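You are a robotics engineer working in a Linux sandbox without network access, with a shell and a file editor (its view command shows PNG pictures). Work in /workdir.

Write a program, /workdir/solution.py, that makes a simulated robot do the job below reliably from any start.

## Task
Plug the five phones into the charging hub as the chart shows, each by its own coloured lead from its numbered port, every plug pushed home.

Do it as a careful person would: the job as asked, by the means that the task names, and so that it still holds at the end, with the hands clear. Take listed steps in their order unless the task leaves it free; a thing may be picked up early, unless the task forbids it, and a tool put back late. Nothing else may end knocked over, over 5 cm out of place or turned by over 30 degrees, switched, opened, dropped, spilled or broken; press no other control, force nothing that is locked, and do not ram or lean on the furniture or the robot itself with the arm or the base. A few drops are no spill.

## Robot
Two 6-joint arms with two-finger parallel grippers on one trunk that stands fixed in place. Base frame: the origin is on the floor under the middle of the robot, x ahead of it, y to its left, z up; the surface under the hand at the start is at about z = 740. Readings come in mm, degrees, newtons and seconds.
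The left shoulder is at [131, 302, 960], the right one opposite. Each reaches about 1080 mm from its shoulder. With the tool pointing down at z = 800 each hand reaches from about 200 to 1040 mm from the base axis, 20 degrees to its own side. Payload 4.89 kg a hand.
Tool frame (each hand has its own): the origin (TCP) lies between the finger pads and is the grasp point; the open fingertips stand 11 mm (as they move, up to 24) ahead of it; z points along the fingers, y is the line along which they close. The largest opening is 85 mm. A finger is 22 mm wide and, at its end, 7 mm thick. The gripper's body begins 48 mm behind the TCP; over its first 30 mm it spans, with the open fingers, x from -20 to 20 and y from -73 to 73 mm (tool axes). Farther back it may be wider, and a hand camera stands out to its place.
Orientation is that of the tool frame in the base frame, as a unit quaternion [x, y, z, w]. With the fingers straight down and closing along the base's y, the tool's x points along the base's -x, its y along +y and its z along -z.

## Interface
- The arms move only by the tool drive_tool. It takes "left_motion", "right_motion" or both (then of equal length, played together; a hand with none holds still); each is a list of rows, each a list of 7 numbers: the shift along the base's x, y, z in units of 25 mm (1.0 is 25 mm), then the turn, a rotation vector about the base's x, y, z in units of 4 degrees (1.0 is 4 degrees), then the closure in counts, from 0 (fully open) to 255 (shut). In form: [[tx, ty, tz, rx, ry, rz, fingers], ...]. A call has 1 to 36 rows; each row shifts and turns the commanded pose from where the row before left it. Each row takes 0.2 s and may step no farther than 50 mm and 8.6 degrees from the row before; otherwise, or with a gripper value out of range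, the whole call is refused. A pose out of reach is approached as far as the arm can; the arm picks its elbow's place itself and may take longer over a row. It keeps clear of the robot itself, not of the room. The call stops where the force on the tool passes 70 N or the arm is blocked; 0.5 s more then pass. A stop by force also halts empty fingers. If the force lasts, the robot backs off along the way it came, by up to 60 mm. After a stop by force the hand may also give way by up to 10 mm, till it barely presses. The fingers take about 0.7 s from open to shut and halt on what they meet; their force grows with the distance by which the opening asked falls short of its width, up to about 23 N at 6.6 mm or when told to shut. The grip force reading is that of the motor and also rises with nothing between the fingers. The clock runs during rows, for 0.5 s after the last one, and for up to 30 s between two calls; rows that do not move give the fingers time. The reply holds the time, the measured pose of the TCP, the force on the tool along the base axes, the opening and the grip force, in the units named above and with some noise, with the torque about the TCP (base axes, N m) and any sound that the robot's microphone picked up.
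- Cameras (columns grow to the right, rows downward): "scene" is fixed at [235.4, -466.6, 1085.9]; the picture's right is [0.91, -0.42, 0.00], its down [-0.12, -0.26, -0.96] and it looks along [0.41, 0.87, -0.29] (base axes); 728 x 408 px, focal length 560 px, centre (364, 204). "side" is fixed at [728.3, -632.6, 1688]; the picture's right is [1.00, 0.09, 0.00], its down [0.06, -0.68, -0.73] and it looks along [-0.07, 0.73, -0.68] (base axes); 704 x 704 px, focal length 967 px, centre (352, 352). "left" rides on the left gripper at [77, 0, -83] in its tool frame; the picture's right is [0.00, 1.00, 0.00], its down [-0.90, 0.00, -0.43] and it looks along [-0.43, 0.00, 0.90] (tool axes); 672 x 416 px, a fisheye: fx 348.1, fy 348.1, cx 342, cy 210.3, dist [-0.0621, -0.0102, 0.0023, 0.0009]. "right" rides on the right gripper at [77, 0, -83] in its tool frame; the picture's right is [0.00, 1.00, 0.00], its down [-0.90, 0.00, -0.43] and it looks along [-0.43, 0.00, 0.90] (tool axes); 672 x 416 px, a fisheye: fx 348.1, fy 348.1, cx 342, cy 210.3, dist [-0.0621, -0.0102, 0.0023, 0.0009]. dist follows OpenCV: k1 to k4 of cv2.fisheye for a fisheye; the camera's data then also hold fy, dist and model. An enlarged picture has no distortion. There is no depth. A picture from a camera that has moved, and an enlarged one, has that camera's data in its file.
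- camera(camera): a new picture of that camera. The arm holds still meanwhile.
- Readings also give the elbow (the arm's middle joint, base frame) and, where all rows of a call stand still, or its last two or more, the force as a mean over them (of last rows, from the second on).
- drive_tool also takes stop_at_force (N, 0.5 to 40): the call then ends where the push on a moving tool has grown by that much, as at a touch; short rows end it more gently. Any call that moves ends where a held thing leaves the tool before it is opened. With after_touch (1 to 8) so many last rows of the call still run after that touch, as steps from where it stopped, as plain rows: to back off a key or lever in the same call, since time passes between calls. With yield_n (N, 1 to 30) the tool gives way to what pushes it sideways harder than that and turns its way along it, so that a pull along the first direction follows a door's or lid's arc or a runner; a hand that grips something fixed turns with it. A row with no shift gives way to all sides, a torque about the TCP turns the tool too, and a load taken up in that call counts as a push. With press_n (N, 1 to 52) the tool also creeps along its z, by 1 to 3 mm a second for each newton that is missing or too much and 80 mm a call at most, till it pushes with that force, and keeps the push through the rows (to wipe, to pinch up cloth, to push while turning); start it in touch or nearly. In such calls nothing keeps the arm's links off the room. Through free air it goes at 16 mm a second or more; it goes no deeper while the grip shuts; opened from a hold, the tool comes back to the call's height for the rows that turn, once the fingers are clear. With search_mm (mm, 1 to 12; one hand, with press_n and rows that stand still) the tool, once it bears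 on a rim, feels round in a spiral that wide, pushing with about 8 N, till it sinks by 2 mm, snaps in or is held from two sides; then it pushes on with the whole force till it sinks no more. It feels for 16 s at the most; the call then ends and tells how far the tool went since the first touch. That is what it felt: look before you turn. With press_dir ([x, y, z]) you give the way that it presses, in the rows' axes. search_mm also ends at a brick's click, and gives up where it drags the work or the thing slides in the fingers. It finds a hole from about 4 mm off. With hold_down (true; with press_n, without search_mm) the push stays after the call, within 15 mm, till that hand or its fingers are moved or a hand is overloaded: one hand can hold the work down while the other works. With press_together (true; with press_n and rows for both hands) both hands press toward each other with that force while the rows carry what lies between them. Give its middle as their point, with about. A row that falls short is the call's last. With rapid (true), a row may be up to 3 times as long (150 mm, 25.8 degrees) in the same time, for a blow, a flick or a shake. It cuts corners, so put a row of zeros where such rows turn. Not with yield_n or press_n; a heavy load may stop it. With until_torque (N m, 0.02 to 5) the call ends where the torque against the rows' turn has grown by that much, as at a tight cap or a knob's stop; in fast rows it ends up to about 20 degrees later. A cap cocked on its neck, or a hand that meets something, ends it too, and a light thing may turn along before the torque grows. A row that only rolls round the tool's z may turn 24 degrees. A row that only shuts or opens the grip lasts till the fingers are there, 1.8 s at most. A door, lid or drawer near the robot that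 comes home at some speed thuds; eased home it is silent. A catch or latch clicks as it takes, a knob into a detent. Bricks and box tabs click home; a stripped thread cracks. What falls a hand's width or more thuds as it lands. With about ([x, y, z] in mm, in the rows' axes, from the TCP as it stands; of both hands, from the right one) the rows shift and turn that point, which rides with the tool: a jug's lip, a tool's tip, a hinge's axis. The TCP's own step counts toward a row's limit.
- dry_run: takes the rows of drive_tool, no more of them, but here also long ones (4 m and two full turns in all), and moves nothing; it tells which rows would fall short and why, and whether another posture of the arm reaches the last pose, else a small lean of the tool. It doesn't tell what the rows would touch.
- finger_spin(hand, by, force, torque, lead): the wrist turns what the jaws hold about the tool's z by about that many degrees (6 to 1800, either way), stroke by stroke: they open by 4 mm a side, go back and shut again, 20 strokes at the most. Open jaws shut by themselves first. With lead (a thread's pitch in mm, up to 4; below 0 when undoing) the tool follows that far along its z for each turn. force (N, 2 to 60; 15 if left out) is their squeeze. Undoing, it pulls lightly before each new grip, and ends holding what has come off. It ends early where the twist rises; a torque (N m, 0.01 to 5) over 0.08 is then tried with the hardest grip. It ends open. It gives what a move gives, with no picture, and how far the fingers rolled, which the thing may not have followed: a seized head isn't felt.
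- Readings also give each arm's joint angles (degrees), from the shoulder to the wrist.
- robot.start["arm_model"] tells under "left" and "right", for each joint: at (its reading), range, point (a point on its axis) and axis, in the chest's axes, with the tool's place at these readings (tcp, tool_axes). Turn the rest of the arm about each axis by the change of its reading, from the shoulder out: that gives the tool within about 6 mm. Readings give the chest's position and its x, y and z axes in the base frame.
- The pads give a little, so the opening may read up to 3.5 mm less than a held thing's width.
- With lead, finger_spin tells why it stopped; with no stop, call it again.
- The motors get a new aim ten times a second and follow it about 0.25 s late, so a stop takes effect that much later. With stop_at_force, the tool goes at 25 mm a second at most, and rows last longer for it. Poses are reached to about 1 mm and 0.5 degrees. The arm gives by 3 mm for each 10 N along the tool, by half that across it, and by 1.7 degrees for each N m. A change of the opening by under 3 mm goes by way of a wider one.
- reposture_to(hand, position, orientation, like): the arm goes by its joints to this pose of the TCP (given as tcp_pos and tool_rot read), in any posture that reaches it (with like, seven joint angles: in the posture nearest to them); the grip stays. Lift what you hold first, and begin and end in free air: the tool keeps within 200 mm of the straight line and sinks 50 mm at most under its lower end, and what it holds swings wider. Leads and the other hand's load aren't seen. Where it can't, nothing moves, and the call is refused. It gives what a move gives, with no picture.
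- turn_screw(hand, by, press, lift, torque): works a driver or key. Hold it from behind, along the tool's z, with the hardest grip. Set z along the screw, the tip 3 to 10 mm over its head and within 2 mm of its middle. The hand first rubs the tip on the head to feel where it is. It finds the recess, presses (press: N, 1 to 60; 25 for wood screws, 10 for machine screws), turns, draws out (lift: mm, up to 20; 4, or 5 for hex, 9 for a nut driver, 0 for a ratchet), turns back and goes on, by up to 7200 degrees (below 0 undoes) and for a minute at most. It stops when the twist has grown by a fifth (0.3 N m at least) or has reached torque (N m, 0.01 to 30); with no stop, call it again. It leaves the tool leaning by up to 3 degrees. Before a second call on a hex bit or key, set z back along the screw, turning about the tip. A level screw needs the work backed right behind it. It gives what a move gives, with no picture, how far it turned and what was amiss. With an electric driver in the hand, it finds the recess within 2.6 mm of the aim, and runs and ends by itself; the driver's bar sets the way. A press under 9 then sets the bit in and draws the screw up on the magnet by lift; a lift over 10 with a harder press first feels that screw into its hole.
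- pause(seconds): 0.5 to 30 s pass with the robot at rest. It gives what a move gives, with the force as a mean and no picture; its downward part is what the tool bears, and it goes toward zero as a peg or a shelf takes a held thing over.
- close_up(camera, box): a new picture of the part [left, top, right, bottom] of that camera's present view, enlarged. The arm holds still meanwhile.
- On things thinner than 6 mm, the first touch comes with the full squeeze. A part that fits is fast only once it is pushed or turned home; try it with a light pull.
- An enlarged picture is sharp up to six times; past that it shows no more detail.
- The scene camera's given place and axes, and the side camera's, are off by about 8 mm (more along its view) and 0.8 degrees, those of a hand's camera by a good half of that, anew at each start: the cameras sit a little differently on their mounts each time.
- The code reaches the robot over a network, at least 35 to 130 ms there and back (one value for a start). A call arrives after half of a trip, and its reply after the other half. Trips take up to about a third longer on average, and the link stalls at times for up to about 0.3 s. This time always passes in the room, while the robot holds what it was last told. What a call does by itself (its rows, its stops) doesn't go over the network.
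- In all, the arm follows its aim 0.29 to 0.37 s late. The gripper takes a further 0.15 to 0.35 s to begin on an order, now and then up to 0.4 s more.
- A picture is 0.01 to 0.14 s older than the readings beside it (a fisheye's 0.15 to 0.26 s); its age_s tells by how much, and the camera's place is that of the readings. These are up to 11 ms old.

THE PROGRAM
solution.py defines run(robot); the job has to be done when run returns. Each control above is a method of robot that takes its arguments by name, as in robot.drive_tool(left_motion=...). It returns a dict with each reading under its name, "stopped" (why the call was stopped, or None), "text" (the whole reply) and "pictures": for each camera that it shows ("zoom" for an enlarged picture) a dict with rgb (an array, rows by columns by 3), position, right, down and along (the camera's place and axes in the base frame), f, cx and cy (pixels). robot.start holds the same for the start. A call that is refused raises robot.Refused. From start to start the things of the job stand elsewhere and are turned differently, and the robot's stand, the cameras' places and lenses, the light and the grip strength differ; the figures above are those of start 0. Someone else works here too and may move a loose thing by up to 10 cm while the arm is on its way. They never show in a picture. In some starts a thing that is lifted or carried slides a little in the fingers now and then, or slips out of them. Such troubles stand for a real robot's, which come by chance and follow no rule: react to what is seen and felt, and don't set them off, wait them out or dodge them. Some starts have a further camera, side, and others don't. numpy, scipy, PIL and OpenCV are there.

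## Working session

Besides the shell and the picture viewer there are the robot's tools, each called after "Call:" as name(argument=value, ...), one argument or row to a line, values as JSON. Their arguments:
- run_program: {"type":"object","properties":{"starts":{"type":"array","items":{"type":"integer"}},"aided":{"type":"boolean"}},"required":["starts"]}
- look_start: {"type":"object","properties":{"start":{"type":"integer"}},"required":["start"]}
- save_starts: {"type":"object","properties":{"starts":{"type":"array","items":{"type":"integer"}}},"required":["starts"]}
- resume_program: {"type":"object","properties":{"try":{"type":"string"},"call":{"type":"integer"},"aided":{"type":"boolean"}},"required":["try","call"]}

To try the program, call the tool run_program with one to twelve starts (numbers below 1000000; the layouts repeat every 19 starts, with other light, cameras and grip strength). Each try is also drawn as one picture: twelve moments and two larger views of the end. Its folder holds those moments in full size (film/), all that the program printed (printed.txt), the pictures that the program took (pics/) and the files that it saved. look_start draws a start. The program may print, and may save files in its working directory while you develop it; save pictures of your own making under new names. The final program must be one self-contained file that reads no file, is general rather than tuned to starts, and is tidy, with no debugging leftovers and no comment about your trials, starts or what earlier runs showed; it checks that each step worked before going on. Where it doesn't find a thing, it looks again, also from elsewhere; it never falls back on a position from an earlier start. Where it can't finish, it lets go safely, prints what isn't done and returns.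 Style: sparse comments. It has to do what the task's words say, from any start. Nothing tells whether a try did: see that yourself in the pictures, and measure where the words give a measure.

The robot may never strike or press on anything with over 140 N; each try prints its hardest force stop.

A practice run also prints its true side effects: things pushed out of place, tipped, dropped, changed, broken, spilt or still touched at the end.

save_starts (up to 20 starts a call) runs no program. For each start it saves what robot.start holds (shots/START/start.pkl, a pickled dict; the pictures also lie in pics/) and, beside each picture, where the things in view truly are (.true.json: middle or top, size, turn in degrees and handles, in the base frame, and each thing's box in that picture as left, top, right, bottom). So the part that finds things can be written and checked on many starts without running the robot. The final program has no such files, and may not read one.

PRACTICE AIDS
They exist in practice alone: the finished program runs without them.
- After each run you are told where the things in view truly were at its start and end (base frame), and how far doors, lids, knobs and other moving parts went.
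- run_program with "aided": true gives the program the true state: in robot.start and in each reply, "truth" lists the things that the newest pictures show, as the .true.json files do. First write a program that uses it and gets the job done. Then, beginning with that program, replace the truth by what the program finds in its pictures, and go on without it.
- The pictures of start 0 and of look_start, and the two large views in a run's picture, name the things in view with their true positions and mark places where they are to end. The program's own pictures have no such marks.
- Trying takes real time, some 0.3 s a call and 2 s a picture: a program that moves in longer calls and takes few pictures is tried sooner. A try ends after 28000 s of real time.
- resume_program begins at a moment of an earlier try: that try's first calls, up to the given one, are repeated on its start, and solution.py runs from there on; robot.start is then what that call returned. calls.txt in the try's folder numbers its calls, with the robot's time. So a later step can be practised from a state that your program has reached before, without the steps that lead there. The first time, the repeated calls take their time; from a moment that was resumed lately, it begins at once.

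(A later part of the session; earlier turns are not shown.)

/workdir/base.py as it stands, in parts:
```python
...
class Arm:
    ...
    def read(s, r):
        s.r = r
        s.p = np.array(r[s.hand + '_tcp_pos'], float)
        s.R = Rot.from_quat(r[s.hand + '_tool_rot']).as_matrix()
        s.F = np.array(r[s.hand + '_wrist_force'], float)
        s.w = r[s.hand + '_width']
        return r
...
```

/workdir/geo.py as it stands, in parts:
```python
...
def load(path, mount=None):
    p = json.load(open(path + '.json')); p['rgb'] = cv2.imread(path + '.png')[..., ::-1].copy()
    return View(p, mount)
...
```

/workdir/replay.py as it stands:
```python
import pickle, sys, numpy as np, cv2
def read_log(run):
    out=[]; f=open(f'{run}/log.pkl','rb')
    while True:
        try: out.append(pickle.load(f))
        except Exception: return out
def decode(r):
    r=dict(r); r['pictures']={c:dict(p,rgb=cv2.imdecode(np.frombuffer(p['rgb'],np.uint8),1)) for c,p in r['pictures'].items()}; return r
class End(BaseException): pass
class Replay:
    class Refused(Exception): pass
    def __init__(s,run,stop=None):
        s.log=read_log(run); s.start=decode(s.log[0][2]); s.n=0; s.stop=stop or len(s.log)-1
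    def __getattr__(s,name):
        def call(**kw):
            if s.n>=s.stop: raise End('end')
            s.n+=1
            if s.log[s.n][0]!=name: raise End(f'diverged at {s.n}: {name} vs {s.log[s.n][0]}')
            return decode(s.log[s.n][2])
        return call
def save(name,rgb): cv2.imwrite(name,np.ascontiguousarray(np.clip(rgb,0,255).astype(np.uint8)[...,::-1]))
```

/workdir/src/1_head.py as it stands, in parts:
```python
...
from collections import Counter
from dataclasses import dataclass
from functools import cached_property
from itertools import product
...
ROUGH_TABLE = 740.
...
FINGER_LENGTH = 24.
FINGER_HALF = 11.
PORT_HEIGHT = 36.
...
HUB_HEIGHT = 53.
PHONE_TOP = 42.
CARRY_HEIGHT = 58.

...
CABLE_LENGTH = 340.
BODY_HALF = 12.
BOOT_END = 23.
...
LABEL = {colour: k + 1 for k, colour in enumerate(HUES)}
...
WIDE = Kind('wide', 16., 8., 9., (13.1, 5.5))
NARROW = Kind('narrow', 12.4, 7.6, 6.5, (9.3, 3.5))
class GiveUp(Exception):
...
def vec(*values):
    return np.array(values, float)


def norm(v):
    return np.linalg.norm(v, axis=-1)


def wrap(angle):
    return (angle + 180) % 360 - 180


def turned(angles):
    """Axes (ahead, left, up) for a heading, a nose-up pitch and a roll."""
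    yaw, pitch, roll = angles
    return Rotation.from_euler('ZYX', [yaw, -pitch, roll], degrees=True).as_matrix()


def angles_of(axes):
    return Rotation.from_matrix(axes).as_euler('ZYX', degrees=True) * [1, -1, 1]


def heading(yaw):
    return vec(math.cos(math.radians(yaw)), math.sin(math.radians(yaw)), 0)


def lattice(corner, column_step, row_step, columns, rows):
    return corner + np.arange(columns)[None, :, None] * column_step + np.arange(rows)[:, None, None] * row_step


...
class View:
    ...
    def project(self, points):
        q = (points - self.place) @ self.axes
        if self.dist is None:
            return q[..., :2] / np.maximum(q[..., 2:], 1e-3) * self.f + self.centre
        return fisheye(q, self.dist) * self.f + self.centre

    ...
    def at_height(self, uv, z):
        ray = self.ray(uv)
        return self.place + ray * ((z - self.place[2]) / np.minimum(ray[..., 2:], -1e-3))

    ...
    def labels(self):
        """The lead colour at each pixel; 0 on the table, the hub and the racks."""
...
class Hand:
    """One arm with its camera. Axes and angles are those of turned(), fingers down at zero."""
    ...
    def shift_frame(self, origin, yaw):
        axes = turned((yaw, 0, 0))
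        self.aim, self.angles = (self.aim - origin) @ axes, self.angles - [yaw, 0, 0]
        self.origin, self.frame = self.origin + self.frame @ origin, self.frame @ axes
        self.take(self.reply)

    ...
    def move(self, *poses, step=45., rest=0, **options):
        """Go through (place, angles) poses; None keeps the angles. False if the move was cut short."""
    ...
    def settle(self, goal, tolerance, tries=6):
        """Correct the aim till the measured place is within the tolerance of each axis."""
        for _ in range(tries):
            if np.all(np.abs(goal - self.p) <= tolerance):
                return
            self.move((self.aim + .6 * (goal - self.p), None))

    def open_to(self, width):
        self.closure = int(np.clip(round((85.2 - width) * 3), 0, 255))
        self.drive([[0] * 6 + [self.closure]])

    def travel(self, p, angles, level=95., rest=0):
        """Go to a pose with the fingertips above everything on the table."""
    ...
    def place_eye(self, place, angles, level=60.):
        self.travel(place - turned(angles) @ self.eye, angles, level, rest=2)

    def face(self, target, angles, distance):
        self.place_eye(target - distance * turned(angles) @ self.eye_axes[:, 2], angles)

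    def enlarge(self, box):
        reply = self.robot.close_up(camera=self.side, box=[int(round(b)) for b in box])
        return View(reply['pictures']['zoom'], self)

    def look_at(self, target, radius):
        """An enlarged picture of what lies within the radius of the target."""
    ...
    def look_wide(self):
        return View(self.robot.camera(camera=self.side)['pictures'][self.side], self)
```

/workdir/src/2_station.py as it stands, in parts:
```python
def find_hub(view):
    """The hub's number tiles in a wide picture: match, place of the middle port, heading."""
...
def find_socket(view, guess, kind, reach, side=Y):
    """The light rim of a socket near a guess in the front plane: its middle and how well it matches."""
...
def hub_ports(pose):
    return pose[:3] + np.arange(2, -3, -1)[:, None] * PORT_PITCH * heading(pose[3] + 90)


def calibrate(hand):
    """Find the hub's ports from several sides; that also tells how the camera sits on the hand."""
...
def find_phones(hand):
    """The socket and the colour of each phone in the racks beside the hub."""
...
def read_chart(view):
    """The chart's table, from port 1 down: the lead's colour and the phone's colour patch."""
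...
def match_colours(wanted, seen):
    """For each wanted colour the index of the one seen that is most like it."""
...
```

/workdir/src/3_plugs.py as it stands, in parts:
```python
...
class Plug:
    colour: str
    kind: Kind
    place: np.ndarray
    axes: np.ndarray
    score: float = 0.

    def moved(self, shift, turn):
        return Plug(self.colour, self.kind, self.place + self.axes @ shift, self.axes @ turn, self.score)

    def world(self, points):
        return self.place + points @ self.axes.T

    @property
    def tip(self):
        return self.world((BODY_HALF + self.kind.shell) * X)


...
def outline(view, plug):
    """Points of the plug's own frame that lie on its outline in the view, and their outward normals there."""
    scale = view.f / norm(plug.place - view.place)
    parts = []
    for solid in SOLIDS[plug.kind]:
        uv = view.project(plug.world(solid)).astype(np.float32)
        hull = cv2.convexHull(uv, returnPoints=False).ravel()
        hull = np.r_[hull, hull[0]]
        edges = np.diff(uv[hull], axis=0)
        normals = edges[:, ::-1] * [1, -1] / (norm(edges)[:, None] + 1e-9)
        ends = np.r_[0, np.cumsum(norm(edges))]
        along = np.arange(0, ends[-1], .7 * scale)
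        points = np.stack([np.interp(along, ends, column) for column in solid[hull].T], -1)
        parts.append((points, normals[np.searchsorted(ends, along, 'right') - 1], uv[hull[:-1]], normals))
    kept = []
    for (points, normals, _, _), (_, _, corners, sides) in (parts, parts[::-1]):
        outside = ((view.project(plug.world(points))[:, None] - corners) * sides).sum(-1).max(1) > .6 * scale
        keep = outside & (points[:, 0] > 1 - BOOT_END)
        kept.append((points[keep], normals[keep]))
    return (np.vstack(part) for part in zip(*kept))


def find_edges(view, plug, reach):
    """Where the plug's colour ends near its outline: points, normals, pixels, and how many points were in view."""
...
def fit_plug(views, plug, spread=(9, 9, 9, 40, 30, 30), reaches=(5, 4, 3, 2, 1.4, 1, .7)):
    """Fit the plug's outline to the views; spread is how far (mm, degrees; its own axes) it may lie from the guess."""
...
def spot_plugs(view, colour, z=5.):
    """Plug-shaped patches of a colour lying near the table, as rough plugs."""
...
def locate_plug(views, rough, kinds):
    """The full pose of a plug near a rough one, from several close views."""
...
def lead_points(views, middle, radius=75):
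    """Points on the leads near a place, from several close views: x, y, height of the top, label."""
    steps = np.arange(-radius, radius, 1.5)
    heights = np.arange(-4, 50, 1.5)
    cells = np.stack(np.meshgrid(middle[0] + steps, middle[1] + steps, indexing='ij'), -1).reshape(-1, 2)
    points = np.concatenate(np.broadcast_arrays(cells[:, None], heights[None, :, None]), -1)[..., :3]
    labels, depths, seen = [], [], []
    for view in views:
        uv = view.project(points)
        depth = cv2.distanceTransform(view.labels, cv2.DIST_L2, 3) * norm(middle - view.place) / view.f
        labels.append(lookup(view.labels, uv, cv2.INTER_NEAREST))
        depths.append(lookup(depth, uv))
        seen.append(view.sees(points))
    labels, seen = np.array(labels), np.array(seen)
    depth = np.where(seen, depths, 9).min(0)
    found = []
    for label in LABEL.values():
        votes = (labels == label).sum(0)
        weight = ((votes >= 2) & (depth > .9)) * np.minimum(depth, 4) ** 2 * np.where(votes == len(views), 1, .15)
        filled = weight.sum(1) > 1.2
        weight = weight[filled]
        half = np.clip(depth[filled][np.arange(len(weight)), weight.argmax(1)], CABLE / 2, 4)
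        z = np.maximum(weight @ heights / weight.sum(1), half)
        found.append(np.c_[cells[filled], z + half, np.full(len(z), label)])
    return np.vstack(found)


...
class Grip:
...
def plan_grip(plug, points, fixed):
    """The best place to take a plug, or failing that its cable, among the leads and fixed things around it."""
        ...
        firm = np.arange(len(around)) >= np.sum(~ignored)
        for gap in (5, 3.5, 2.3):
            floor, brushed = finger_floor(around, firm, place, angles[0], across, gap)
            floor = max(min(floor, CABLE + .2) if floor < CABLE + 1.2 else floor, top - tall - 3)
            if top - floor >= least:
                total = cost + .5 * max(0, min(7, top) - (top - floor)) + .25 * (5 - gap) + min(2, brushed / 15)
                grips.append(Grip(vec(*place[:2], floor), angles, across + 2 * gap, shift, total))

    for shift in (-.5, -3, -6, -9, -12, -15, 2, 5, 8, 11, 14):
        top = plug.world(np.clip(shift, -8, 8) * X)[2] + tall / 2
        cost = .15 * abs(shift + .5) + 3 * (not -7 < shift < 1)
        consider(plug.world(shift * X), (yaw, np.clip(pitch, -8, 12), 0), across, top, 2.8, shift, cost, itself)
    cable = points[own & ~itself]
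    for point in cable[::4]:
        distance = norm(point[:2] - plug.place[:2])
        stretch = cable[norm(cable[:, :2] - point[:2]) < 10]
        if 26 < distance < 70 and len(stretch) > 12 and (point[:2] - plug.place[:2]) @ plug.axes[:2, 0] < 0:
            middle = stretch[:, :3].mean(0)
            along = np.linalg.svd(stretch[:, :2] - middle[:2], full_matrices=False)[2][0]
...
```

View /workdir/v/a.png

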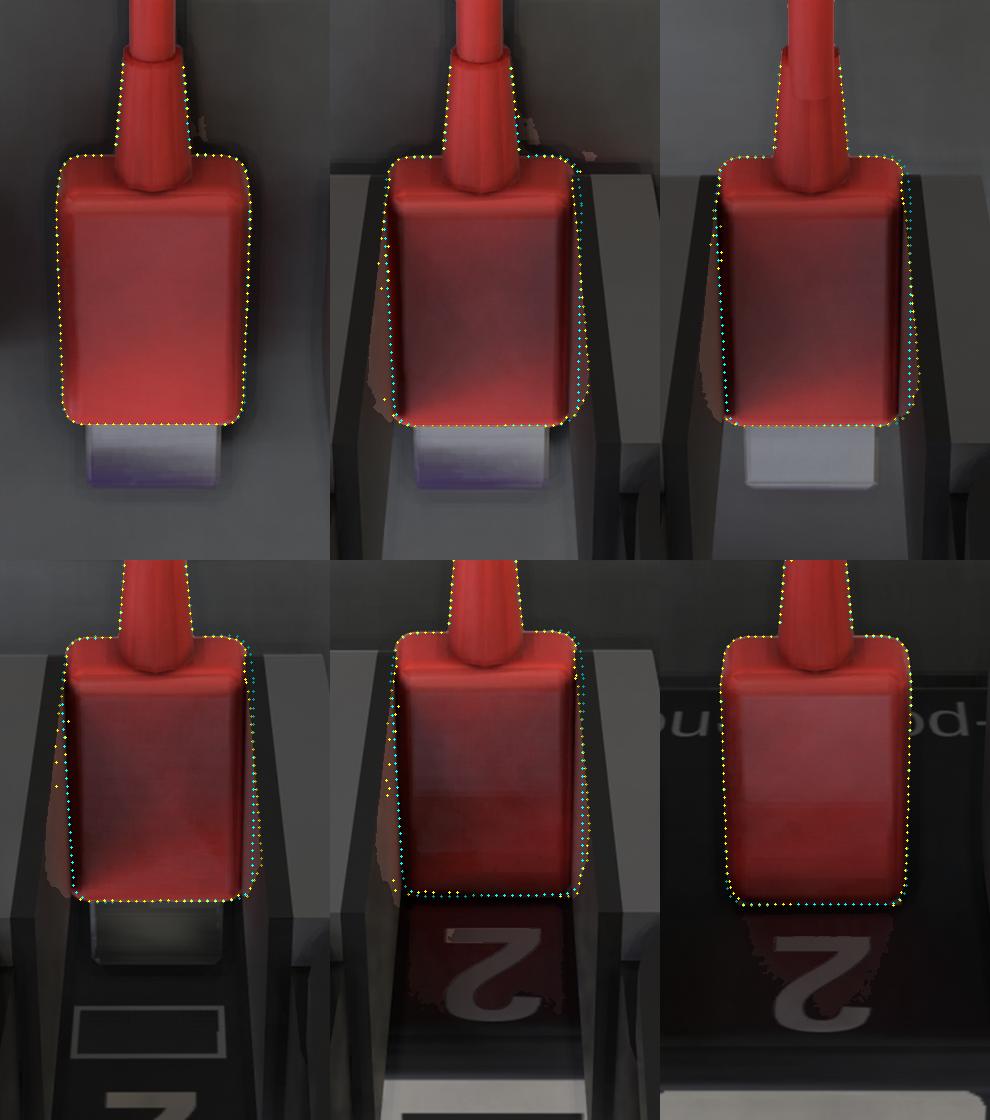

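```bash
cd /workdir && ls shots/0 shots/0/pics; python3 - <<'E'
import json,glob,numpy as np
for s in range(19):
    T={}
    for f in glob.glob(f'shots/{s}/pics/*.true.json'):
        d=json.load(open(f))
        for t in (d if isinstance(d,list) else d['things']): T[t['name']]=t
    if s==0: print(list(T)); print(T['spray pump']); print(T['wide red plug'])
    hub=[t for n,t in T.items() if 'hub' in n]
    P=lambda t: np.array(t.get('middle',t.get('top')))
    pl={n:P(t) for n,t in T.items() if n.endswith('plug')}
    if 'spray pump' in T:
        p=P(T['spray pump']); n=min(pl,key=lambda n:np.linalg.norm((pl[n]-p)[:2])); print(s,len(pl),p,n,pl[n]-p)
E
```

```text
shots/0:
pics
start.pkl

shots/0/pics:
000_left.json
000_left.png
000_left.true.json
000_right.json
000_right.png
000_right.true.json
000_scene.json
000_scene.png
000_scene.true.json
000_side.json
000_side.png
000_side.true.json
['red charging lead', 'wide red plug', 'narrow red plug', 'green charging lead', 'wide green plug', 'narrow green plug', 'blue charging lead', 'wide blue plug', 'narrow blue plug', 'yellow charging lead', 'wide yellow plug', 'narrow yellow plug', 'orange charging lead', 'wide orange plug', 'narrow orange plug', 'spray pump']
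{'name': 'spray pump', 'centre': [520.0, -80.0, 784.0], 'size': [24.0, 24.0, 73.0], 'yaw': -90.0, 'tilt': 0, 'foot_top_z': [748.0, 821.0], 'box': [26, 192, 36, 207]}
{'name': 'wide red plug', 'centre': [648.0, 531.0, 744.0], 'size': [16.0, 8.0, 44.0], 'yaw': -85.0, 'tilt': 90, 'foot_top_z': [740.0, 748.0], 'box': [362, 244, 374, 270]}Traceback (most recent call last):
  File "<stdin>", line 12, in <module>
  File "<stdin>", line 12, in <lambda>
TypeError: unsupported operand type(s) for -: 'NoneType' and 'NoneType'
```

```bash
cd /workdir && python3 - <<'E'
import json,glob,numpy as np
for s in range(19):
    T={}
    for f in glob.glob(f'shots/{s}/pics/*.true.json'):
        d=json.load(open(f))
        for t in (d if isinstance(d,list) else d['things']): T[t['name']]=t
    P=lambda t: np.array(t['centre'])
    pl={n:P(t) for n,t in T.items() if n.endswith('plug')}
    other=[n for n in T if not n.endswith('plug') and 'lead' not in n]
    if 'spray pump' in T:
        p=P(T['spray pump']); n=min(pl,key=lambda n:np.linalg.norm((pl[n]-p)[:2])); print(s,len(pl),p,n,pl[n]-p,other)
    else: print(s,other)
E
```

```text
0 10 [520. -80. 784.] narrow orange plug [140.  55. -40.] ['spray pump']
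1 10 [520. -80. 784.] narrow orange plug [ 76. 120. -40.] ['spray pump']
2 10 [520. -80. 784.] narrow orange plug [176. 120. -40.] ['spray pump']
3 10 [ 520. -130.  784.] narrow yellow plug [ 74. 224. -40.] ['spray pump']
4 10 [520. -80. 784.] narrow orange plug [  6. 187. -40.] ['spray pump']
5 10 [520. -80. 784.] narrow orange plug [ 81.  93. -40.] ['spray pump']
6 10 [520. -80. 784.] narrow orange plug [ 22. 107. -40.] ['spray pump']
7 10 [620. -30. 784.] narrow orange plug [130.  74. -40.] ['spray pump']
8 10 [620. -30. 784.] narrow orange plug [ 71. 107. -40.] ['spray pump']
9 10 [570. -80. 784.] narrow orange plug [134.  80. -40.] ['spray pump']
10 10 [520. -80. 784.] narrow orange plug [-23. 179. -40.] ['spray pump']
11 10 [520. -80. 784.] narrow orange plug [104.  59. -40.] ['spray pump']
12 10 [520. -80. 784.] narrow yellow plug [ 67. 226. -40.] ['spray pump']
13 10 [570. -80. 784.] narrow orange plug [ 21. 188. -40.] ['spray pump']
14 10 [520. -80. 784.] narrow orange plug [ 53. 105. -40.] ['spray pump']
15 10 [520. -80. 784.] narrow orange plug [ 40. 191. -40.] ['spray pump']
16 10 [520. -80. 784.] narrow orange plug [139.  41. -40.] ['spray pump']
17 10 [520. -80. 784.] narrow orange plug [105.  57. -40.] ['spray pump']
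18 10 [620. -80. 784.] narrow orange plug [142.  42. -40.] ['spray pump']
```

```bash
cd /workdir && python3 - <<'E'
import re
s=open('src/3_plugs.py').read()
s=s.replace('''    score: float = 0.

    def moved(self, shift, turn):
        return Plug(self.colour, self.kind, self.place + self.axes @ shift, self.axes @ turn, self.score)
''','''    score: float = 0.
    gripped: bool = False

    def moved(self, shift, turn):
        return replace(self, place=self.place + self.axes @ shift, axes=self.axes @ turn)

    def relative_to(self, hand):
        return replace(self, place=(self.place - hand.p) @ hand.axes, axes=hand.axes.T @ self.axes)

    def carried_by(self, hand):
        return replace(self, place=hand.p + hand.axes @ self.place, axes=hand.axes @ self.axes)
''')
s=s.replace('''        keep = outside & (points[:, 0] > 1 - BOOT_END)
''','''        keep = outside & (points[:, 0] > 1 - BOOT_END)
        if plug.gripped:  # the pads mirror the colour of its sides
            keep &= (points[:, 0] < 1.5 - BODY_HALF) | (np.abs(points[:, 1]) < plug.kind.width / 2 - 2.2)
''')
s=s.replace('''    points = np.concatenate(np.broadcast_arrays(cells[:, None], heights[None, :, None]), -1)[..., :3]
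''','''    points = np.c_[cells, np.zeros(len(cells))][:, None] + heights[:, None] * Z
''')
s=s.replace("for shift in (-.5, -3, -6,","for shift in (-1.5, -4, -6.5,").replace("cost = .15 * abs(shift + .5)","cost = .15 * abs(shift + 1.5)")
open('src/3_plugs.py','w').write(s)
s=open('src/1_head.py').read()
s=s.replace("from dataclasses import dataclass\n","from dataclasses import dataclass, replace\n")
open('src/1_head.py','w').write(s)
E
cat > src/4_job.py <<'E'


@dataclass(eq=False)
class Socket:
    name: str
    colour: str
    kind: Kind
    place: np.ndarray
    filled: bool = False

    @property
    def plug(self):
        return Plug(self.colour, self.kind, self.place - BODY_HALF * X, np.eye(3))


class Job:
    def __init__(self, robot):
        self.robot = robot
        self.hand = Hand(robot, 'left')
        self.sockets = []
        self.setbacks = Counter()
        self.lead_map = np.zeros((0, 3))

    def open_sockets(self, colour=None):
        return [s for s in self.sockets if not s.filled and colour in (None, s.colour)]

    def partner(self, socket):
        return next(s for s in self.sockets if s.colour == socket.colour and s is not socket)

    def find_station(self):
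        hand = self.hand
        Hand(self.robot, 'right').travel(vec(380, -360, 350), (0, 0, 0))
        for y, yaw in ((330, 0), (330, 25), (130, 0), (530, 0), (130, -25), (-70, 0)):
            hand.shift_frame((ROUGH_TABLE * Z - hand.origin) @ hand.frame, -angles_of(hand.frame)[0])
            hand.travel(vec(500, y, 290), (yaw, 40, 0), rest=2)
            score, place, turn = find_hub(hand.look_wide())
            note('hub', score, place, turn)
            if score > .55:
                hand.shift_frame(place, turn)
                if calibrate(hand):
                    note('calibrated', hand.origin, angles_of(hand.frame), hand.mount)
                    return
        raise GiveUp('the hub was not found')

    def read_plan(self):
        hand = self.hand
        chart = None
        for yaw, distance in ((0, 400), (15, 370), (-15, 430), (0, 470)):
            hand.face(vec(200, 0, 130), (yaw, 45, 0), distance)
            chart = read_chart(hand.look_at(vec(200, 0, 130), 200))
            if chart:
                break
        else:
            raise GiveUp('the chart could not be read')
        for _ in range(3):
            phones = find_phones(hand)
            if len(phones) == len(chart):
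                break
        else:
            raise GiveUp('the phones were not all found')
        order = match_colours([patch for _, patch in chart], [colour for _, colour in phones])
        for k, ((colour, _), port) in enumerate(zip(chart, hub_ports(vec(0, 0, PORT_HEIGHT, 0)))):
            self.sockets.append(Socket(f'{colour} lead in port {k + 1}', colour, WIDE, port))
            self.sockets.append(Socket(f'{colour} lead in its phone', colour, NARROW, phones[order[k]][0]))
        ys = [s.place[1] for s in self.sockets]
        hand.station = (min(ys) - 45, max(ys) + 45)
        note('plan', [(s.colour, s.place.round(1).tolist()) for s in self.sockets if s.kind is NARROW])

    def fixed_points(self):
        """The tops of the hub, the phones and the plugs that are home."""
        low, high = self.hand.station
        points = lattice(vec(-.5, low, PHONE_TOP), 3 * Y, 3 * X, int((high - low) / 3), 20).reshape(-1, 3)
        points[np.abs(points[:, 1]) < 112, 2] = HUB_HEIGHT
        plugs = [lattice(s.place + vec(-36, -8, 4), 4 * Y, 4 * X, 5, 9).reshape(-1, 3) for s in self.sockets if s.filled]
        return np.vstack([points, *plugs])

    def survey(self, spots):
        """The loose plugs, roughly, from pictures taken above these spots."""
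        hand, found, cloud = self.hand, [], []
        if hand.aim[1] < 0:
            spots = spots[::-1]
        for x, y, yaw in spots:
            hand.place_eye(vec(x, y, 420), (yaw, -8, 0))
            view = hand.enlarge([192, 0, 492, 300])
            v, u = np.nonzero(view.labels[::3, ::3])
            cloud.append(np.c_[view.at_height(3. * np.c_[u, v], 4)[:, :2], view.labels[::3, ::3][v, u]])
            for colour in {s.colour for s in self.open_sockets()}:
                home = [view.at_height(view.project(s.plug.place), 5) for s in self.sockets if s.filled and s.colour == colour]
                for plug in spot_plugs(view, colour):
                    if all(norm(plug.place - place) > 20 for place in home):
                        plug.score -= norm((plug.place - view.place)[:2]) / 2500
                        found.append(plug)
        self.lead_map = np.vstack(cloud)
        plugs = []
        for plug in sorted(found, key=lambda p: -p.score):
            same = [p for p in plugs if p.colour == plug.colour]
            if len(same) < len(self.open_sockets(plug.colour)) and all(norm(p.place - plug.place) > 22 for p in same):
                plugs.append(plug)
        note('survey', [(p.colour[0], p.kind.name[0], p.place[:2].round().tolist(), round(angles_of(p.axes)[0]), round(float(p.score), 2)) for p in plugs])
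        return plugs

    def loop(self, colour):
        """Points along the loop that a lead will make once both its plugs are home."""
        a, b = (s.place[1] for s in self.sockets if s.colour == colour)
        depth = math.sqrt(max(2 * (CABLE_LENGTH / math.pi) ** 2 - ((a - b) / 2) ** 2, 900))
        t = np.linspace(0, math.pi, 30)
        return np.c_[-35 - depth * np.sin(t), (a + b) / 2 + (a - b) / 2 * np.cos(t)]

    def choose(self, plugs):
        """The plug to take next: a lead that is begun, a plug that lies clear, and one that others would bury."""
        def buries(colour, plug):
            return math.exp(-(norm(self.loop(colour) - plug.place[:2]).min() / 35) ** 2) * (plug.colour != colour)

        def cost(plug):
            others = self.lead_map[self.lead_map[:, 2] != LABEL[plug.colour], :2]
            crowded = math.exp(-(norm(others - plug.place[:2]).min(initial=99) / 14) ** 2)
            begun = len(self.open_sockets(plug.colour)) == 1
            order = sum(buries(plug.colour, p) - .5 * buries(p.colour, own)
                        for p in plugs for own in plugs if own.colour == plug.colour) / 2
            return 3 * crowded - 2.5 * begun + order + 2 * self.setbacks[plug.colour] + 4 * (1 - plug.score)

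        return min(plugs, key=cost)

    def look_closely(self, place):
        views = []
        for x, y in ((-95, 0), (-25, 65), (-25, -65)):
            self.hand.place_eye(vec(place[0] + x, place[1] + y, 200), (0, 0, 0))
            views.append(self.hand.look_at(place, 80))
        return views

    def unwound(self, yaw, socket):
        """The heading counted so that turning it to zero puts no loop in the cable."""
        outward = 55 * np.sign(socket.place[1] - self.partner(socket).place[1])
        return float(np.clip(wrap(yaw - outward) + outward, -230, 230))

    def look_at_held(self, held, spread=(4, 1, .8, 1, 6, 1)):
        """Measure how the plug sits between the fingers; the plug is None if it isn't there."""
        hand = self.hand
        view = hand.look_at(hand.p + hand.axes @ vec(4, 0, -20), 26)
        plug = fit_plug([view], held.carried_by(hand), spread, (6, 4, 2.5, 1.4, 1, .7))
        held = plug.relative_to(hand)
        note('  held', held.place, angles_of(held.axes), round(plug.score, 2), 'w', hand.width)
        return view, held if plug.score > .5 else None

    def close_on(self, grip):
        hand = self.hand
        tips = grip.place + (.6 + FINGER_HALF * abs(heading(grip.angles[1])[1])) * Z
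        goal = tips + FINGER_LENGTH * turned(grip.angles)[:, 2]
        hand.open_to(grip.opening)
        hand.travel(goal + 22 * Z, grip.angles, level=70)
        hand.settle(goal + 22 * Z, (1, 1, 3))
        hand.move((hand.aim + (goal - hand.p) * Z, None), step=4, stop_at_force=5)
        note('  down', hand.p - goal, hand.force, hand.reply['stopped'])
        if hand.p[2] > goal[2] + 2.5:
            return False
        if not hand.reply['stopped']:
            hand.settle(goal, (1.2, 1.2, .9), 3)
        hand.open_to(0)
        return True

    def let_go(self):
        hand = self.hand
        hand.open_to(hand.width + 7)
        hand.move((vec(*hand.aim[:2], max(hand.aim[2], FINGER_LENGTH + 70)), None), step=20)

    def take(self, rough):
        """Pick up the plug near a rough place; returns its socket and its pose in the hand, or None."""
        hand = self.hand
        sockets = self.open_sockets(rough.colour)
        views = self.look_closely(rough.place)
        plug = locate_plug(views, rough, [s.kind for s in sockets])
        if plug is None:
            note('  not located')
            return None
        note('  located', plug.kind.name, plug.place, angles_of(plug.axes), round(plug.score, 2))
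        if abs(plug.place[2] - plug.kind.height / 2) < 1 and np.all(np.abs(angles_of(plug.axes)[1:]) < 4):
            plug.place[2] = plug.kind.height / 2
        socket = next(s for s in sockets if s.kind is plug.kind)
        points = lead_points(views, plug.place)
        grip = plan_grip(plug, points, self.fixed_points())
        note('  grip', grip)
        if grip is None:
            return None
        grip.angles = (self.unwound(grip.angles[0], socket), *grip.angles[1:])
        if not self.close_on(grip):
            self.let_go()
            return None
        note('  width', hand.width)
        held = None
        socket = next((s for s in sockets if abs(hand.width - s.kind.width) < 1.2), None)
        if socket and -7 < grip.shift < 1:
            guess = plug.relative_to(hand)
            guess = Plug(plug.colour, socket.kind, guess.place * [1, 0, 1], turned((0, angles_of(guess.axes)[1], 0)), gripped=True)
            note('  guess', guess.place, angles_of(guess.axes))
            held = self.look_at_held(guess)[1]
        if hand.width < 2 or (held is None and -7 < grip.shift < 1 and socket):
            self.let_go()
            return None
        if not self.lift(plug, points):
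            self.let_go()
            return None
        if held is None:
            self.lay_down(plug.colour, grip)
            return None
        return socket, held

    def lift(self, plug, points):
        """Draw the plug out from under whatever is over its nose, then raise it."""
        hand = self.hand
        others = points[points[:, 3] != LABEL[plug.colour], :2]
        poses = []
        if plug.tip[0] > -8 and self.hand.station[0] < plug.tip[1] < self.hand.station[1]:
            poses.append((hand.aim + vec(-plug.tip[0] - 12, 0, 3), None))
        elif norm(others - plug.tip[:2]).min(initial=99) < 11:
            poses.append((hand.aim - 15 * heading(hand.angles[0]) + 1.5 * Z, None))
        start = poses[-1][0] if poses else hand.aim
        return hand.move(*poses, (vec(*start[:2], CARRY_HEIGHT + 20), None), step=15)

    def lay_down(self, colour, grip):
        """Put what is held on a clear patch of the table, pointing at the hub."""
        hand = self.hand
        spots = lattice(vec(-260, hand.p[1] - 120), vec(0, 10), vec(10, 0), 25, 19).reshape(-1, 2)
        others = self.lead_map[self.lead_map[:, 2] != LABEL[colour], :2]
        room = cKDTree(np.vstack([others, [[999, 0]]])).query(spots)[0]
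        cost = norm(spots - hand.p[:2]) / 8 - np.minimum(room, 40)
        cost += 999 * ((spots[:, 1] < hand.station[0] + 30) | (spots[:, 1] > hand.station[1] + 60))
        for socket in self.sockets:
            if socket.filled and socket.colour == colour:
                cost += np.maximum(0, norm(spots - socket.place[:2] + [35, 0]) - .75 * CABLE_LENGTH)
        spot = vec(*spots[cost.argmin()], 0) + min(0, grip.shift) * X
        note('  lay down', spot)
        hand.move((spot + hand.aim[2] * Z, (0, 0, 0)), step=25)
        hand.move((spot + (FINGER_LENGTH + 12) * Z, None), step=15)
        hand.move((spot + (FINGER_LENGTH + 1.5) * Z, None), step=4, stop_at_force=4)
        self.let_go()

    def holds(self, kind):
        return abs(self.hand.width - kind.width) < 1.5

    def stand_off(self, socket, held, gap):
        """The hand's pose that puts the plug's tip this far before the socket."""
        angles = (0, -angles_of(held.axes)[1], 0)
        return socket.place - gap * X - turned(angles) @ held.tip, angles

    def bring(self, socket, held):
        hand = self.hand
        goal, angles = self.stand_off(socket, held, STAND_OFF)
        above = goal + (CARRY_HEIGHT - PORT_HEIGHT) * Z
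        way = [(above - 25 * X, angles), (above, None), (goal, None)]
        return hand.move(*way, step=20, rest=2) and self.holds(held.kind)

    def push(self, socket, held):
        """Push the plug along the socket's axis; returns how far it is from home."""
        hand = self.hand
        hand.heard = ''
        short = socket.plug.place[0] - held.carried_by(hand).place[0]
        hand.move((hand.aim + (short + 4) * X, None), step=1.5, stop_at_force=PUSH)
        short = socket.plug.place[0] - held.carried_by(hand).place[0]
        note('  pushed: short', round(short, 2), hand.p - socket.place, hand.force, hand.heard, hand.reply['stopped'])
        return short

    def ease(self):
        hand = self.hand
        for _ in range(3):
            if norm(hand.force + [3, 0, 0]) > 4.5:
                hand.move((hand.aim + (hand.force + [3, 0, 0]) / [5.5, 7, 5], None))

    def insert(self, socket, held):
        hand = self.hand
        for attempt in range(5):
            view, held = self.look_at_held(held)
            if held is None or not self.holds(held.kind):
                return False
            seen, contrast = find_socket(view, socket.place, socket.kind, 4)
            seen = view.at_height(view.project(seen), PORT_HEIGHT)
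            note('  socket', seen - socket.place, round(contrast, 2))
            if contrast > .12:
                socket.place = seen
            goal, angles = self.stand_off(socket, held, 3)
            hand.move((hand.aim + goal - hand.p, angles))
            hand.settle(goal, (1.5, .45, .45))
            note('  aligned', hand.p - goal)
            short = self.push(socket, held)
            if short < 1.2 or 'snap' in hand.heard:
                self.ease()
                note('  eased', hand.force)
                return True
            hand.move((self.stand_off(socket, held, STAND_OFF)[0], None), rest=2)
        return False

    def is_home(self, socket):
        hand = self.hand
        view = hand.look_at(socket.plug.place, 30)
        plug = fit_plug([view], socket.plug, (5, 1, .3, 1, 1, 1), (6, 4, 2.5, 1.4, 1, .7))
        note('  home?', plug.place - socket.plug.place, angles_of(plug.axes), round(plug.score, 2))
        return plug.score > .5 and socket.plug.place[0] - plug.place[0] < 1.2

    def plug_in(self, rough):
        hand = self.hand
        note('take', rough.colour, rough.place, 't', hand.reply['time_s'], 'call', self.robot.n)
        taken = self.take(rough)
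        if taken is None:
            return False
        socket, held = taken
        if self.bring(socket, held) and self.insert(socket, held):
            hand.open_to(hand.width + 9)
            socket.filled = self.is_home(socket)
            hand.move((hand.aim + 45 * Z, None), step=20)
            return socket.filled
        note('  failed', hand.width, hand.reply['stopped'])
        hand.move((vec(hand.aim[0] - 15, hand.aim[1], CARRY_HEIGHT + 20), None))
        if hand.width > 2:
            self.lay_down(socket.colour, Grip(None, None, 0, 0, 0))
        return False

    def work(self):
        self.find_station()
        self.read_plan()
        for _ in range(22):
            if not self.open_sockets():
                break
            plugs = self.survey([(-200, y, 0) for y in (230, -20, -270)])
            if not plugs:
                break
            plug = self.choose(plugs)
            if not self.plug_in(plug):
                self.setbacks[plug.colour] += 1


def run(robot):
    job = Job(robot)
    try:
        job.work()
    except (GiveUp, robot.Refused) as reason:
        print('Stopped:', reason)
    job.hand.travel(vec(-250, 0, 300), (0, 0, 0))
    print('Not done:', [s.name for s in job.open_sockets()], dict(job.setbacks), job.hand.reply['time_s'])
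E
sed -i 's/^CARRY_HEIGHT = 58\./CARRY_HEIGHT = 58.\nSTAND_OFF = 9.\nPUSH = 15./' src/1_head.py
cat > dev_tail.py <<'E'


# ---- development only ----
import pickle as _pk, time as _time, traceback as _tb
np.set_printoptions(suppress=True, precision=2, linewidth=170)
_notes = []
def note(*a):
    if not _notes: _notes.append(open('notes.txt', 'w'))
    print(*a, file=_notes[0], flush=True)
class _Log:
    def __init__(s, robot):
        s._r, s.start, s.Refused, s.n = robot, robot.start, robot.Refused, 0
        s._f = open('log.pkl', 'wb'); s._put('start', {}, robot.start)
    def _put(s, name, kw, r):
        q = dict(r); q['pictures'] = {c: dict(p, rgb=cv2.imencode('.png', p['rgb'])[1].tobytes()) for c, p in r.get('pictures', {}).items()}
        _pk.dump((name, kw, q), s._f); s._f.flush()
    def __getattr__(s, name):
        def call(**kw):
            r = getattr(s._r, name)(**kw); s.n += 1; s._put(name, kw, r); return r
        return call
_run = run
def run(robot):
    t = _time.time(); log = _Log(robot)
    try: _run(log)
    except Exception: print(_tb.format_exc())
    print('wall', round(_time.time() - t), 'cpu', round(_time.process_time()), 'calls', log.n)
E
cat > build.sh <<'E'
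cat src/1_head.py src/2_station.py src/3_plugs.py src/4_job.py dev_tail.py > solution.py; python3 -m pyflakes solution.py 2>/dev/null; python3 -c "import solution"
E
sh build.sh; df -h /workdir | tail -1; du -sh runs
```

```text
/dev/vda        252G  1.7G   80G   2% /
160M	runs
```

Call:
run_program(
  starts=[0,7],
)

```text
start 0: the program ran to its end; ended at 634 s after 411 calls; force stops 0; side effects: none; picture: runs/007_start0/film.png
truly, at the start (base frame, mm): red charging lead middle [545.0, 560.0, 742.0]; wide red plug middle [648.0, 531.0, 744.0], turned -85.0 degrees; narrow red plug middle [640.0, 606.0, 744.0], turned -85.0 degrees; green charging lead middle [531.0, 329.0, 742.0]; wide green plug middle [627.0, 375.0, 744.0], turned -86.0 degrees; narrow green plug middle [634.0, 299.0, 744.0], turned -86.0 degrees; blue charging lead middle [554.0, 290.0, 743.0]; wide blue plug middle [656.0, 259.0, 744.0], turned -86.0 degrees; narrow blue plug middle [650.0, 335.0, 744.0], turned -86.0 degrees; yellow charging lead middle [450.0, 245.0, 744.0]; wide yellow plug middle [535.0, 303.0, 745.0], turned -78.0 degrees; narrow yellow plug middle [558.0, 235.0, 744.0], turned -78.0 degrees; orange charging lead middle [547.0, -23.0, 742.0]; wide orange plug middle [619.0, 39.0, 744.0], turned -56.0 degrees; narrow orange plug middle [660.0, -25.0, 744.0], turned -56.0 degrees; spray pump middle [520.0, -80.0, 784.0], turned -90.0 degrees
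truly, at the end (base frame, mm): red charging lead middle [623.0, 485.0, 763.0]; wide red plug middle [712.0, 385.0, 776.0], turned -90.0 degrees; narrow red plug middle [710.0, 585.0, 776.0], turned -89.0 degrees; green charging lead middle [598.0, 398.0, 750.0]; wide green plug middle [712.0, 425.0, 776.0], turned -90.0 degrees; narrow green plug middle [652.0, 289.0, 744.0], turned -136.0 degrees; blue charging lead middle [606.0, 408.0, 753.0]; wide blue plug middle [655.0, 266.0, 744.0], turned -137.0 degrees; narrow blue plug middle [711.0, 505.0, 776.0], turned -90.0 degrees; yellow charging lead middle [596.0, 203.0, 751.0]; wide yellow plug middle [583.0, 372.0, 745.0], turned -3.0 degrees; narrow yellow plug middle [711.0, 105.0, 776.0], turned -90.0 degrees; orange charging lead middle [633.0, 152.0, 763.0]; wide orange plug middle [712.0, 265.0, 776.0], turned -90.0 degrees; narrow orange plug middle [710.0, 26.0, 776.0], turned -92.0 degrees; spray bottle middle [510.0, -253.0, 778.0], turned -90.0 degrees
Not done: ['green lead in port 1', 'green lead in its phone', 'red lead in port 2', 'red lead in its phone', 'yellow lead in port 3', 'yellow lead in its phone', 'blue lead in port 4', 'blue lead in its phone', 'orange lead in port 5', 'orange lead in its phone'] {'green': 5, 'red': 4, 'blue': 4, 'yellow': 5, 'orange': 4} 634.4
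wall 595 cpu 57 calls 411

start 7: the program ran to its end; ended at 732 s after 462 calls; force stops 0; side effects: none; picture: runs/007_start7/film.png
truly, at the start (base frame, mm): red charging lead middle [672.0, 654.0, 742.0]; wide red plug middle [774.0, 620.0, 744.0], turned -88.0 degrees; narrow red plug middle [770.0, 696.0, 744.0], turned -88.0 degrees; green charging lead middle [608.0, 425.0, 744.0]; wide green plug middle [679.0, 506.0, 744.0], turned -61.0 degrees; narrow green plug middle [712.0, 439.0, 744.0], turned -63.0 degrees; blue charging lead middle [617.0, 338.0, 744.0]; wide blue plug middle [721.0, 308.0, 744.0], turned -84.0 degrees; narrow blue plug middle [710.0, 382.0, 744.0], turned -83.0 degrees; yellow charging lead middle [711.0, 172.0, 742.0]; wide yellow plug middle [810.0, 214.0, 744.0], turned -88.0 degrees; narrow yellow plug middle [811.0, 138.0, 744.0], turned -88.0 degrees; orange charging lead middle [639.0, 36.0, 742.0]; wide orange plug middle [711.0, 109.0, 744.0], turned -58.0 degrees; narrow orange plug middle [750.0, 44.0, 744.0], turned -58.0 degrees; spray pump middle [620.0, -30.0, 784.0], turned -90.0 degrees
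truly, at the end (base frame, mm): red charging lead middle [727.0, 523.0, 760.0]; wide red plug middle [812.0, 435.0, 776.0], turned -90.0 degrees; narrow red plug middle [811.0, 634.0, 776.0], turned -89.0 degrees; green charging lead middle [726.0, 359.0, 758.0]; wide green plug middle [779.0, 509.0, 746.0], turned -42.0 degrees; narrow green plug middle [811.0, 235.0, 776.0], turned -90.0 degrees; blue charging lead middle [700.0, 476.0, 749.0]; wide blue plug middle [735.0, 329.0, 744.0], turned -155.0 degrees; narrow blue plug middle [811.0, 554.0, 775.0], turned -87.0 degrees; yellow charging lead middle [712.0, 194.0, 750.0]; wide yellow plug middle [806.0, 215.0, 744.0], turned -107.0 degrees; narrow yellow plug middle [811.0, 155.0, 776.0], turned -90.0 degrees; orange charging lead middle [732.0, 202.0, 760.0]; wide orange plug middle [812.0, 315.0, 777.0], turned -90.0 degrees; narrow orange plug middle [810.0, 77.0, 776.0], turned -98.0 degrees; spray bottle middle [610.0, -203.0, 778.0], turned -90.0 degrees
Not done: ['green lead in port 1', 'green lead in its phone', 'red lead in port 2', 'red lead in its phone', 'yellow lead in port 3', 'yellow lead in its phone', 'blue lead in port 4', 'blue lead in its phone', 'orange lead in port 5', 'orange lead in its phone'] {'blue': 5, 'yellow': 4, 'orange': 4, 'red': 5, 'green': 4} 731.7
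wall 721 cpu 63 calls 462
```

```bash
cd /workdir && head -c 7000 runs/007_start0/notes.txt; du -sh runs/007*
```

```text
hub 0.8969683 [725.4 344.2   0. ] 0
calibrated [724.61 345.4  739.72] [ 0.08 -0.    0.  ] [ 2.04  4.36 -5.92  0.06 -0.17 -0.02]
plan [('green', [-0.2, -160.1, 36.0]), ('red', [0.2, 240.2, 36.0]), ('yellow', [-0.2, -240.1, 36.0]), ('blue', [0.2, 160.3, 36.0]), ('orange', [-0.2, -320.2, 36.0])]
survey [('y', 'w', [-190.0, -42.0], 10, 0.99), ('y', 'n', [-166.0, -110.0], 10, 0.96), ('g', 'w', [-98.0, 28.0], 0, 0.96), ('o', 'w', [-106.0, -306.0], 30, 0.95), ('r', 'n', [-83.0, 260.0], 0, 0.95), ('b', 'n', [-73.0, -10.0], 0, 0.95), ('r', 'w', [-78.0, 184.0], 0, 0.95), ('b', 'w', [-69.0, -86.0], 0, 0.94), ('o', 'w', [-64.0, -369.0], 30, 0.93), ('g', 'n', [-91.0, -47.0], 0, 0.92)]
take green [-98.  28.   5.] t 44.8 call 29
  located wide [-96.73  30.29   3.94] [ 4.42  0.26 -5.01] 0.72
  grip Grip(place=array([-98.23,  30.17,   0.  ]), angles=(np.float64(4.416743412268407), np.float64(0.2632811735446946), 0), opening=np.float64(26.637428859533724), shift=-1.5, cost=np.float64(0.0))
  down [-1.93  0.68 -0.07] [ 0.3 -0.6 -0.3] None
  width 16.1
  guess [  2.35  -0.   -20.85] [0.   0.03 0.  ]
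  held [  2.47   0.77 -20.81] [-0.05 -0.51 -0.07] 0.95 w 16.1
  held [  2.64   0.78 -20.85] [ 0.07  0.24 -0.13] 0.61 w 16.1
  socket [-0.02  0.31  0.  ] 0.73
  aligned [ 0.18 -0.36  0.03]
  pushed: short -0.45 [-13.98  -0.79  21.08] [-10.2    1.51   2.5 ] heard: snap None
  eased [-4.5  -0.19  1.  ]
  home? [ 0.46 -0.11 -0.02] [ 0.11  0.05 -0.03] 0.34
survey [('y', 'w', [-187.0, -24.0], 20, 0.99), ('y', 'n', [-166.0, -110.0], 10, 0.96), ('o', 'w', [-106.0, -304.0], 40, 0.96), ('r', 'n', [-83.0, 260.0], 0, 0.95), ('b', 'n', [-74.0, -9.0], 0, 0.95), ('r', 'w', [-78.0, 184.0], 0, 0.95), ('g', 'n', [-89.0, -48.0], 10, 0.94), ('b', 'w', [-69.0, -86.0], 0, 0.94), ('o', 'n', [-62.0, -369.0], 30, 0.93), ('g', 'w', [-12.0, 87.0], 0, 0.81)]
take red [-83. 260.   5.] t 90.4 call 61
  located narrow [-82.3  261.81   3.81] [ 4.92 -0.4   2.18] 0.77
  grip Grip(place=array([-83.8 , 261.68,   0.  ]), angles=(np.float64(4.9188228504006), np.float64(-0.3972922354448402), 0), opening=np.float64(22.679531676222332), shift=-1.5, cost=np.float64(0.0))
  down [ 0.58 -0.58  0.31] [-0.  -0.2 -0.7] None
  width 12.3
  guess [  0.88   0.   -21.08] [ 0.   -0.17  0.  ]
  held [  1.09   0.59 -21.08] [-0.08 -1.44 -0.01] 0.95 w 12.3
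  held [  0.79   0.29 -21.06] [ 0.03 -1.03 -0.02] 0.71 w 12.3
  socket [-0.02  0.09  0.  ] 0.76
  aligned [0.65 0.35 0.24]
  pushed: short 0.66 [-13.62  -0.37  21.28] [-8.3  -1.09 -1.2 ] heard: snap None
  eased [-7.4   0.11 -0.3 ]
  home? [-0.21  0.2  -0.  ] [-0.07  0.03  0.  ] 0.35
survey [('y', 'w', [-185.0, -22.0], 20, 0.99), ('o', 'w', [-106.0, -308.0], 30, 0.96), ('y', 'n', [-165.0, -110.0], 10, 0.96), ('b', 'n', [-74.0, -9.0], 0, 0.95), ('r', 'w', [-75.0, 185.0], 0, 0.95), ('b', 'w', [-69.0, -86.0], 0, 0.94), ('o', 'w', [-63.0, -370.0], 30, 0.93), ('g', 'w', [-89.0, -51.0], 0, 0.9), ('r', 'w', [-12.0, 241.0], 0, 0.82), ('g', 'w', [-12.0, 87.0], 0, 0.81)]
take blue [-74.  -9.   5.] t 135.0 call 91
  located narrow [-71.41  -9.     3.44] [-1.45 -0.15 -1.55] 0.69
  grip Grip(place=array([-72.9 ,  -8.97,   0.  ]), angles=(np.float64(-1.4481954593487627), np.float64(-0.1473866140460398), 0), opening=np.float64(22.60141872765621), shift=-1.5, cost=np.float64(0.0))
  down [ 0.32 -1.73  0.86] [-0.4 -1.1 -0.3] None
  width 12.6
  guess [  1.56   0.   -20.89] [ 0.   -0.26  0.  ]
  held [  1.83   0.59 -20.88] [-0.09 -1.56 -0.04] 0.96 w 12.6
  held [  1.48   0.45 -20.87] [-0.04 -1.24 -0.06] 0.71 w 12.6
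  socket [-0.25  0.07  0.  ] 0.65
  aligned [0.8  0.14 0.25]
  pushed: short -0.5 [-13.23  -0.41  21.08] [-7.5   0.31 -0.2 ] heard: snap None
  eased [-4.1   1.81  1.  ]
  home? [ 1.13 -0.21 -0.  ] [ 0.05  0.03 -0.01] 0.32
survey [('y', 'w', [-151.0, 26.0], 20, 0.97), ('y', 'n', [-164.0, -109.0], 0, 0.96), ('o', 'w', [-106.0, -308.0], 30, 0.96), ('r', 'w', [-75.0, 185.0], 0, 0.95), ('g', 'n', [-71.0, -57.0], -40, 0.94), ('b', 'w', [-70.0, -79.0], -40, 0.94), ('o', 'w', [-62.0, -369.0], 30, 0.93), ('g', 'w', [-11.0, 88.0], 0, 0.82), ('b', 'w', [-11.0, 174.0], 0, 0.82), ('r', 'w', [-13.0, 242.0], 0, 0.78)]
take yellow [-164. -109.    5.] t 181.1 call 122
  located narrow [-162.26 -109.27    3.69] [-1.04  0.19 -4.66] 0.72
  grip Grip(place=array([-163.76, -109.25,    0.  ]), angles=(np.float64(-1.0354746643181578), np.float64(0.18730527375977468), 0), opening=np.float64(22.976264451131584), shift=-1.5, cost=np.float64(0.0))
  down [-1.42  1.27  1.25] [ 0.1  0.9 -0.2] None
  width 12.3
  guess [  2.35   0.   -21.  ] [0.   0.07 0.  ]
  held [  2.65   0.5  -20.96] [-0.14 -1.23 -0.02] 0.93 w 12.3
  held [  2.3    0.39 -20.96] [-0.16 -0.9  -0.03] 0.71 w 12.3
  socket [-0.28  0.41  0.  ] 0.7
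  aligned [ 0.6  -0.42 -0.03]
  pushed: short -0.43 [-14.03  -1.17  20.78] [-6.7  -1.09  3.9 ] heard: snap None
  eased [-4.2   0.01 -0.4 ]
  home? [ 0.34 -0.3  -0.01] [-0.03  0.03  0.01] 0.35
survey [('y', 'w', [-145.0, 29.0], 90, 0.97), ('o', 'w', [-106.0, -306.0], 30, 0.95), ('r', 'w', [-75.0, 185.0], 0, 0.95), ('g', 'n', [-74.0, -57.0], -50, 0.94), ('b', 'w', [-68.0, -79.0], -40, 0.94), ('o', 'n', [-64.0, -370.0], 30, 0.93), ('y', 'n', [-12.0, -237.0], 0, 0.82), ('r', 'w', [-12.0, 241.0], 0, 0.8), ('b', 'n', [-13.0, 173.0], 0, 0.78), ('g', 'w', [-12.0, 88.0], 0, 0.77)]
take orange [-106. -306.    5.] t 225.6 call 153
  located wide [-105.18 -305.57    4.41] [33.53 -0.34  2.41] 0.76
  grip Grip(place=array([-106.43, -306.4 ,    0.  ]), angles=(np.float64(33.52563535390848), np.float64(-0.3370573812322083), 0), opening=np.float64(26.322178763255312), shift=-1.5, cost=np.float64(0.0))
  down [0.49 0.07 0.12] [ 0.8  0.7 -0.3] None
  width 16.3
  guess [  1.01   0.   -20.68] [ 0.   -0.08  0.  ]
  held [  0.73   0.57 -20.68] [ 0.01  0.06 -0.07] 0.98 w 16.3
  held [  0.97   0.55 -20.69] [ 0.14  0.68 -0.09] 0.65 w 16.3
  socket [0.04 0.15 0.  ] 0.66
  aligned [ 0.57 -0.22 -0.32]
  pushed: short -0.1 [-12.46  -1.13  20.78] [-9.2   1.51  4.7 ] heard: snap None
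  eased [-2.8 -1.2 -0.4]
  home? [-0.   -0.17 -0.01] [ 0.04  0.03 -0.02] 0.39
survey [('y', 'w', [-141.0, 29.0], 80, 0.96), ('o', 'n', [-89.0, -289.0], -50, 0.95), ('r', 'w', [-75.0, 185.0], 0, 0.95), ('g', 'n', [-74.0, -57.0], -50, 0.92), ('b', 'n', [-71.0, -75.0], -40, 0.85), ('o', 'w', [-11.0, -66.0], 0, 0.85), ('y', 'n', [-13.0, -237.0], 0, 0.82), ('r', 'n', [-13.0, 240.0], 0, 0.8), ('b', 'w', [-12.0, 174.0], 0, 0.78), ('g', 'w', [-13.0, 89.0], 0, 0.77)]
take yellow [ -13. -237.    5.] t 272.9 call 182
  not located
survey [('y', 'w', [-145.0, 28.0], 90, 0.97), ('o', 'n', [-90.0, -288.0], -50, 0.95), ('r', 'w', [-75.0, 185.0], 0, 0.95), ('g', 'n', [-73.0, -58.0], -50, 0.94), ('b', 'w', [-70.0, -76.0], -40, 0.85), ('r', 'w', [-12.0, 241.0], 0, 0.83), ('y', 'w', [-12.0, -238.0], 0, 0.82), ('o', 'w', [-13.0, -66.0], 0, 0.81), ('g', 'w', [-11.0, 87.0], 0, 0.81), ('b', 'w', [-12.0, 174.0], 0, 0.8)]
take red [-75. 185.   5.] t 293.1 call 194
  located wide [-73.29 184.79   3.162M	runs/007_start0
165M	runs/007_start7
```

```bash
cd /workdir && cat > lib.py <<'E'
from replay import *
import time,json,glob,sys,os
src=''.join(open(f'src/{f}.py').read() for f in ('1_head','2_station','3_plugs','4_job'))
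exec(src)
np.set_printoptions(suppress=True,precision=2,linewidth=170)
def note(*a): pass
def overlay(v,p,reach=.7,im=None):
    im=v.rgb.copy() if im is None else im
    pts,n,uv,c=find_edges(v,p,reach)
    o,_=outline(v,p)
    for q in v.project(p.world(o)): cv2.circle(im,tuple(int(round(a)) for a in q),1,(0,255,255),-1)
    for q in uv: cv2.circle(im,tuple(int(round(a)) for a in q),1,(255,255,255),-1)
    return im
def grid(ims,cols,scale=1):
    ims=[cv2.resize(np.float32(i),None,fx=scale,fy=scale,interpolation=cv2.INTER_AREA) for i in ims]
    while len(ims)%cols: ims.append(0*ims[0])
    return np.vstack([np.hstack(ims[k:k+cols]) for k in range(0,len(ims),cols)])
E
cat > t3.py <<'E'
from lib import *
for run in ('007_start0',):
    log=read_log('runs/'+run)
    ims=[]
    for k,(n,kw,r) in enumerate(log[:182]):
        if n=='close_up' and kw['box'][2]-kw['box'][0]<175 and k>29:
            ims.append(decode(r)['pictures']['zoom']['rgb']); print(k,kw,r['left_width'])
    save('v/a.png',grid([ims[3*i+j][:,120:552] for j in (1,2) for i in range(5)],5,.62))
E
python3 t3.py
```

```text
Traceback (most recent call last):
  File "/workdir/t3.py", line 7, in <module>
    ims.append(decode(r)['pictures']['zoom']['rgb']); print(k,kw,r['left_width'])
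                                                                 ~^^^^^^^^^^^^^^
KeyError: 'left_width'
```

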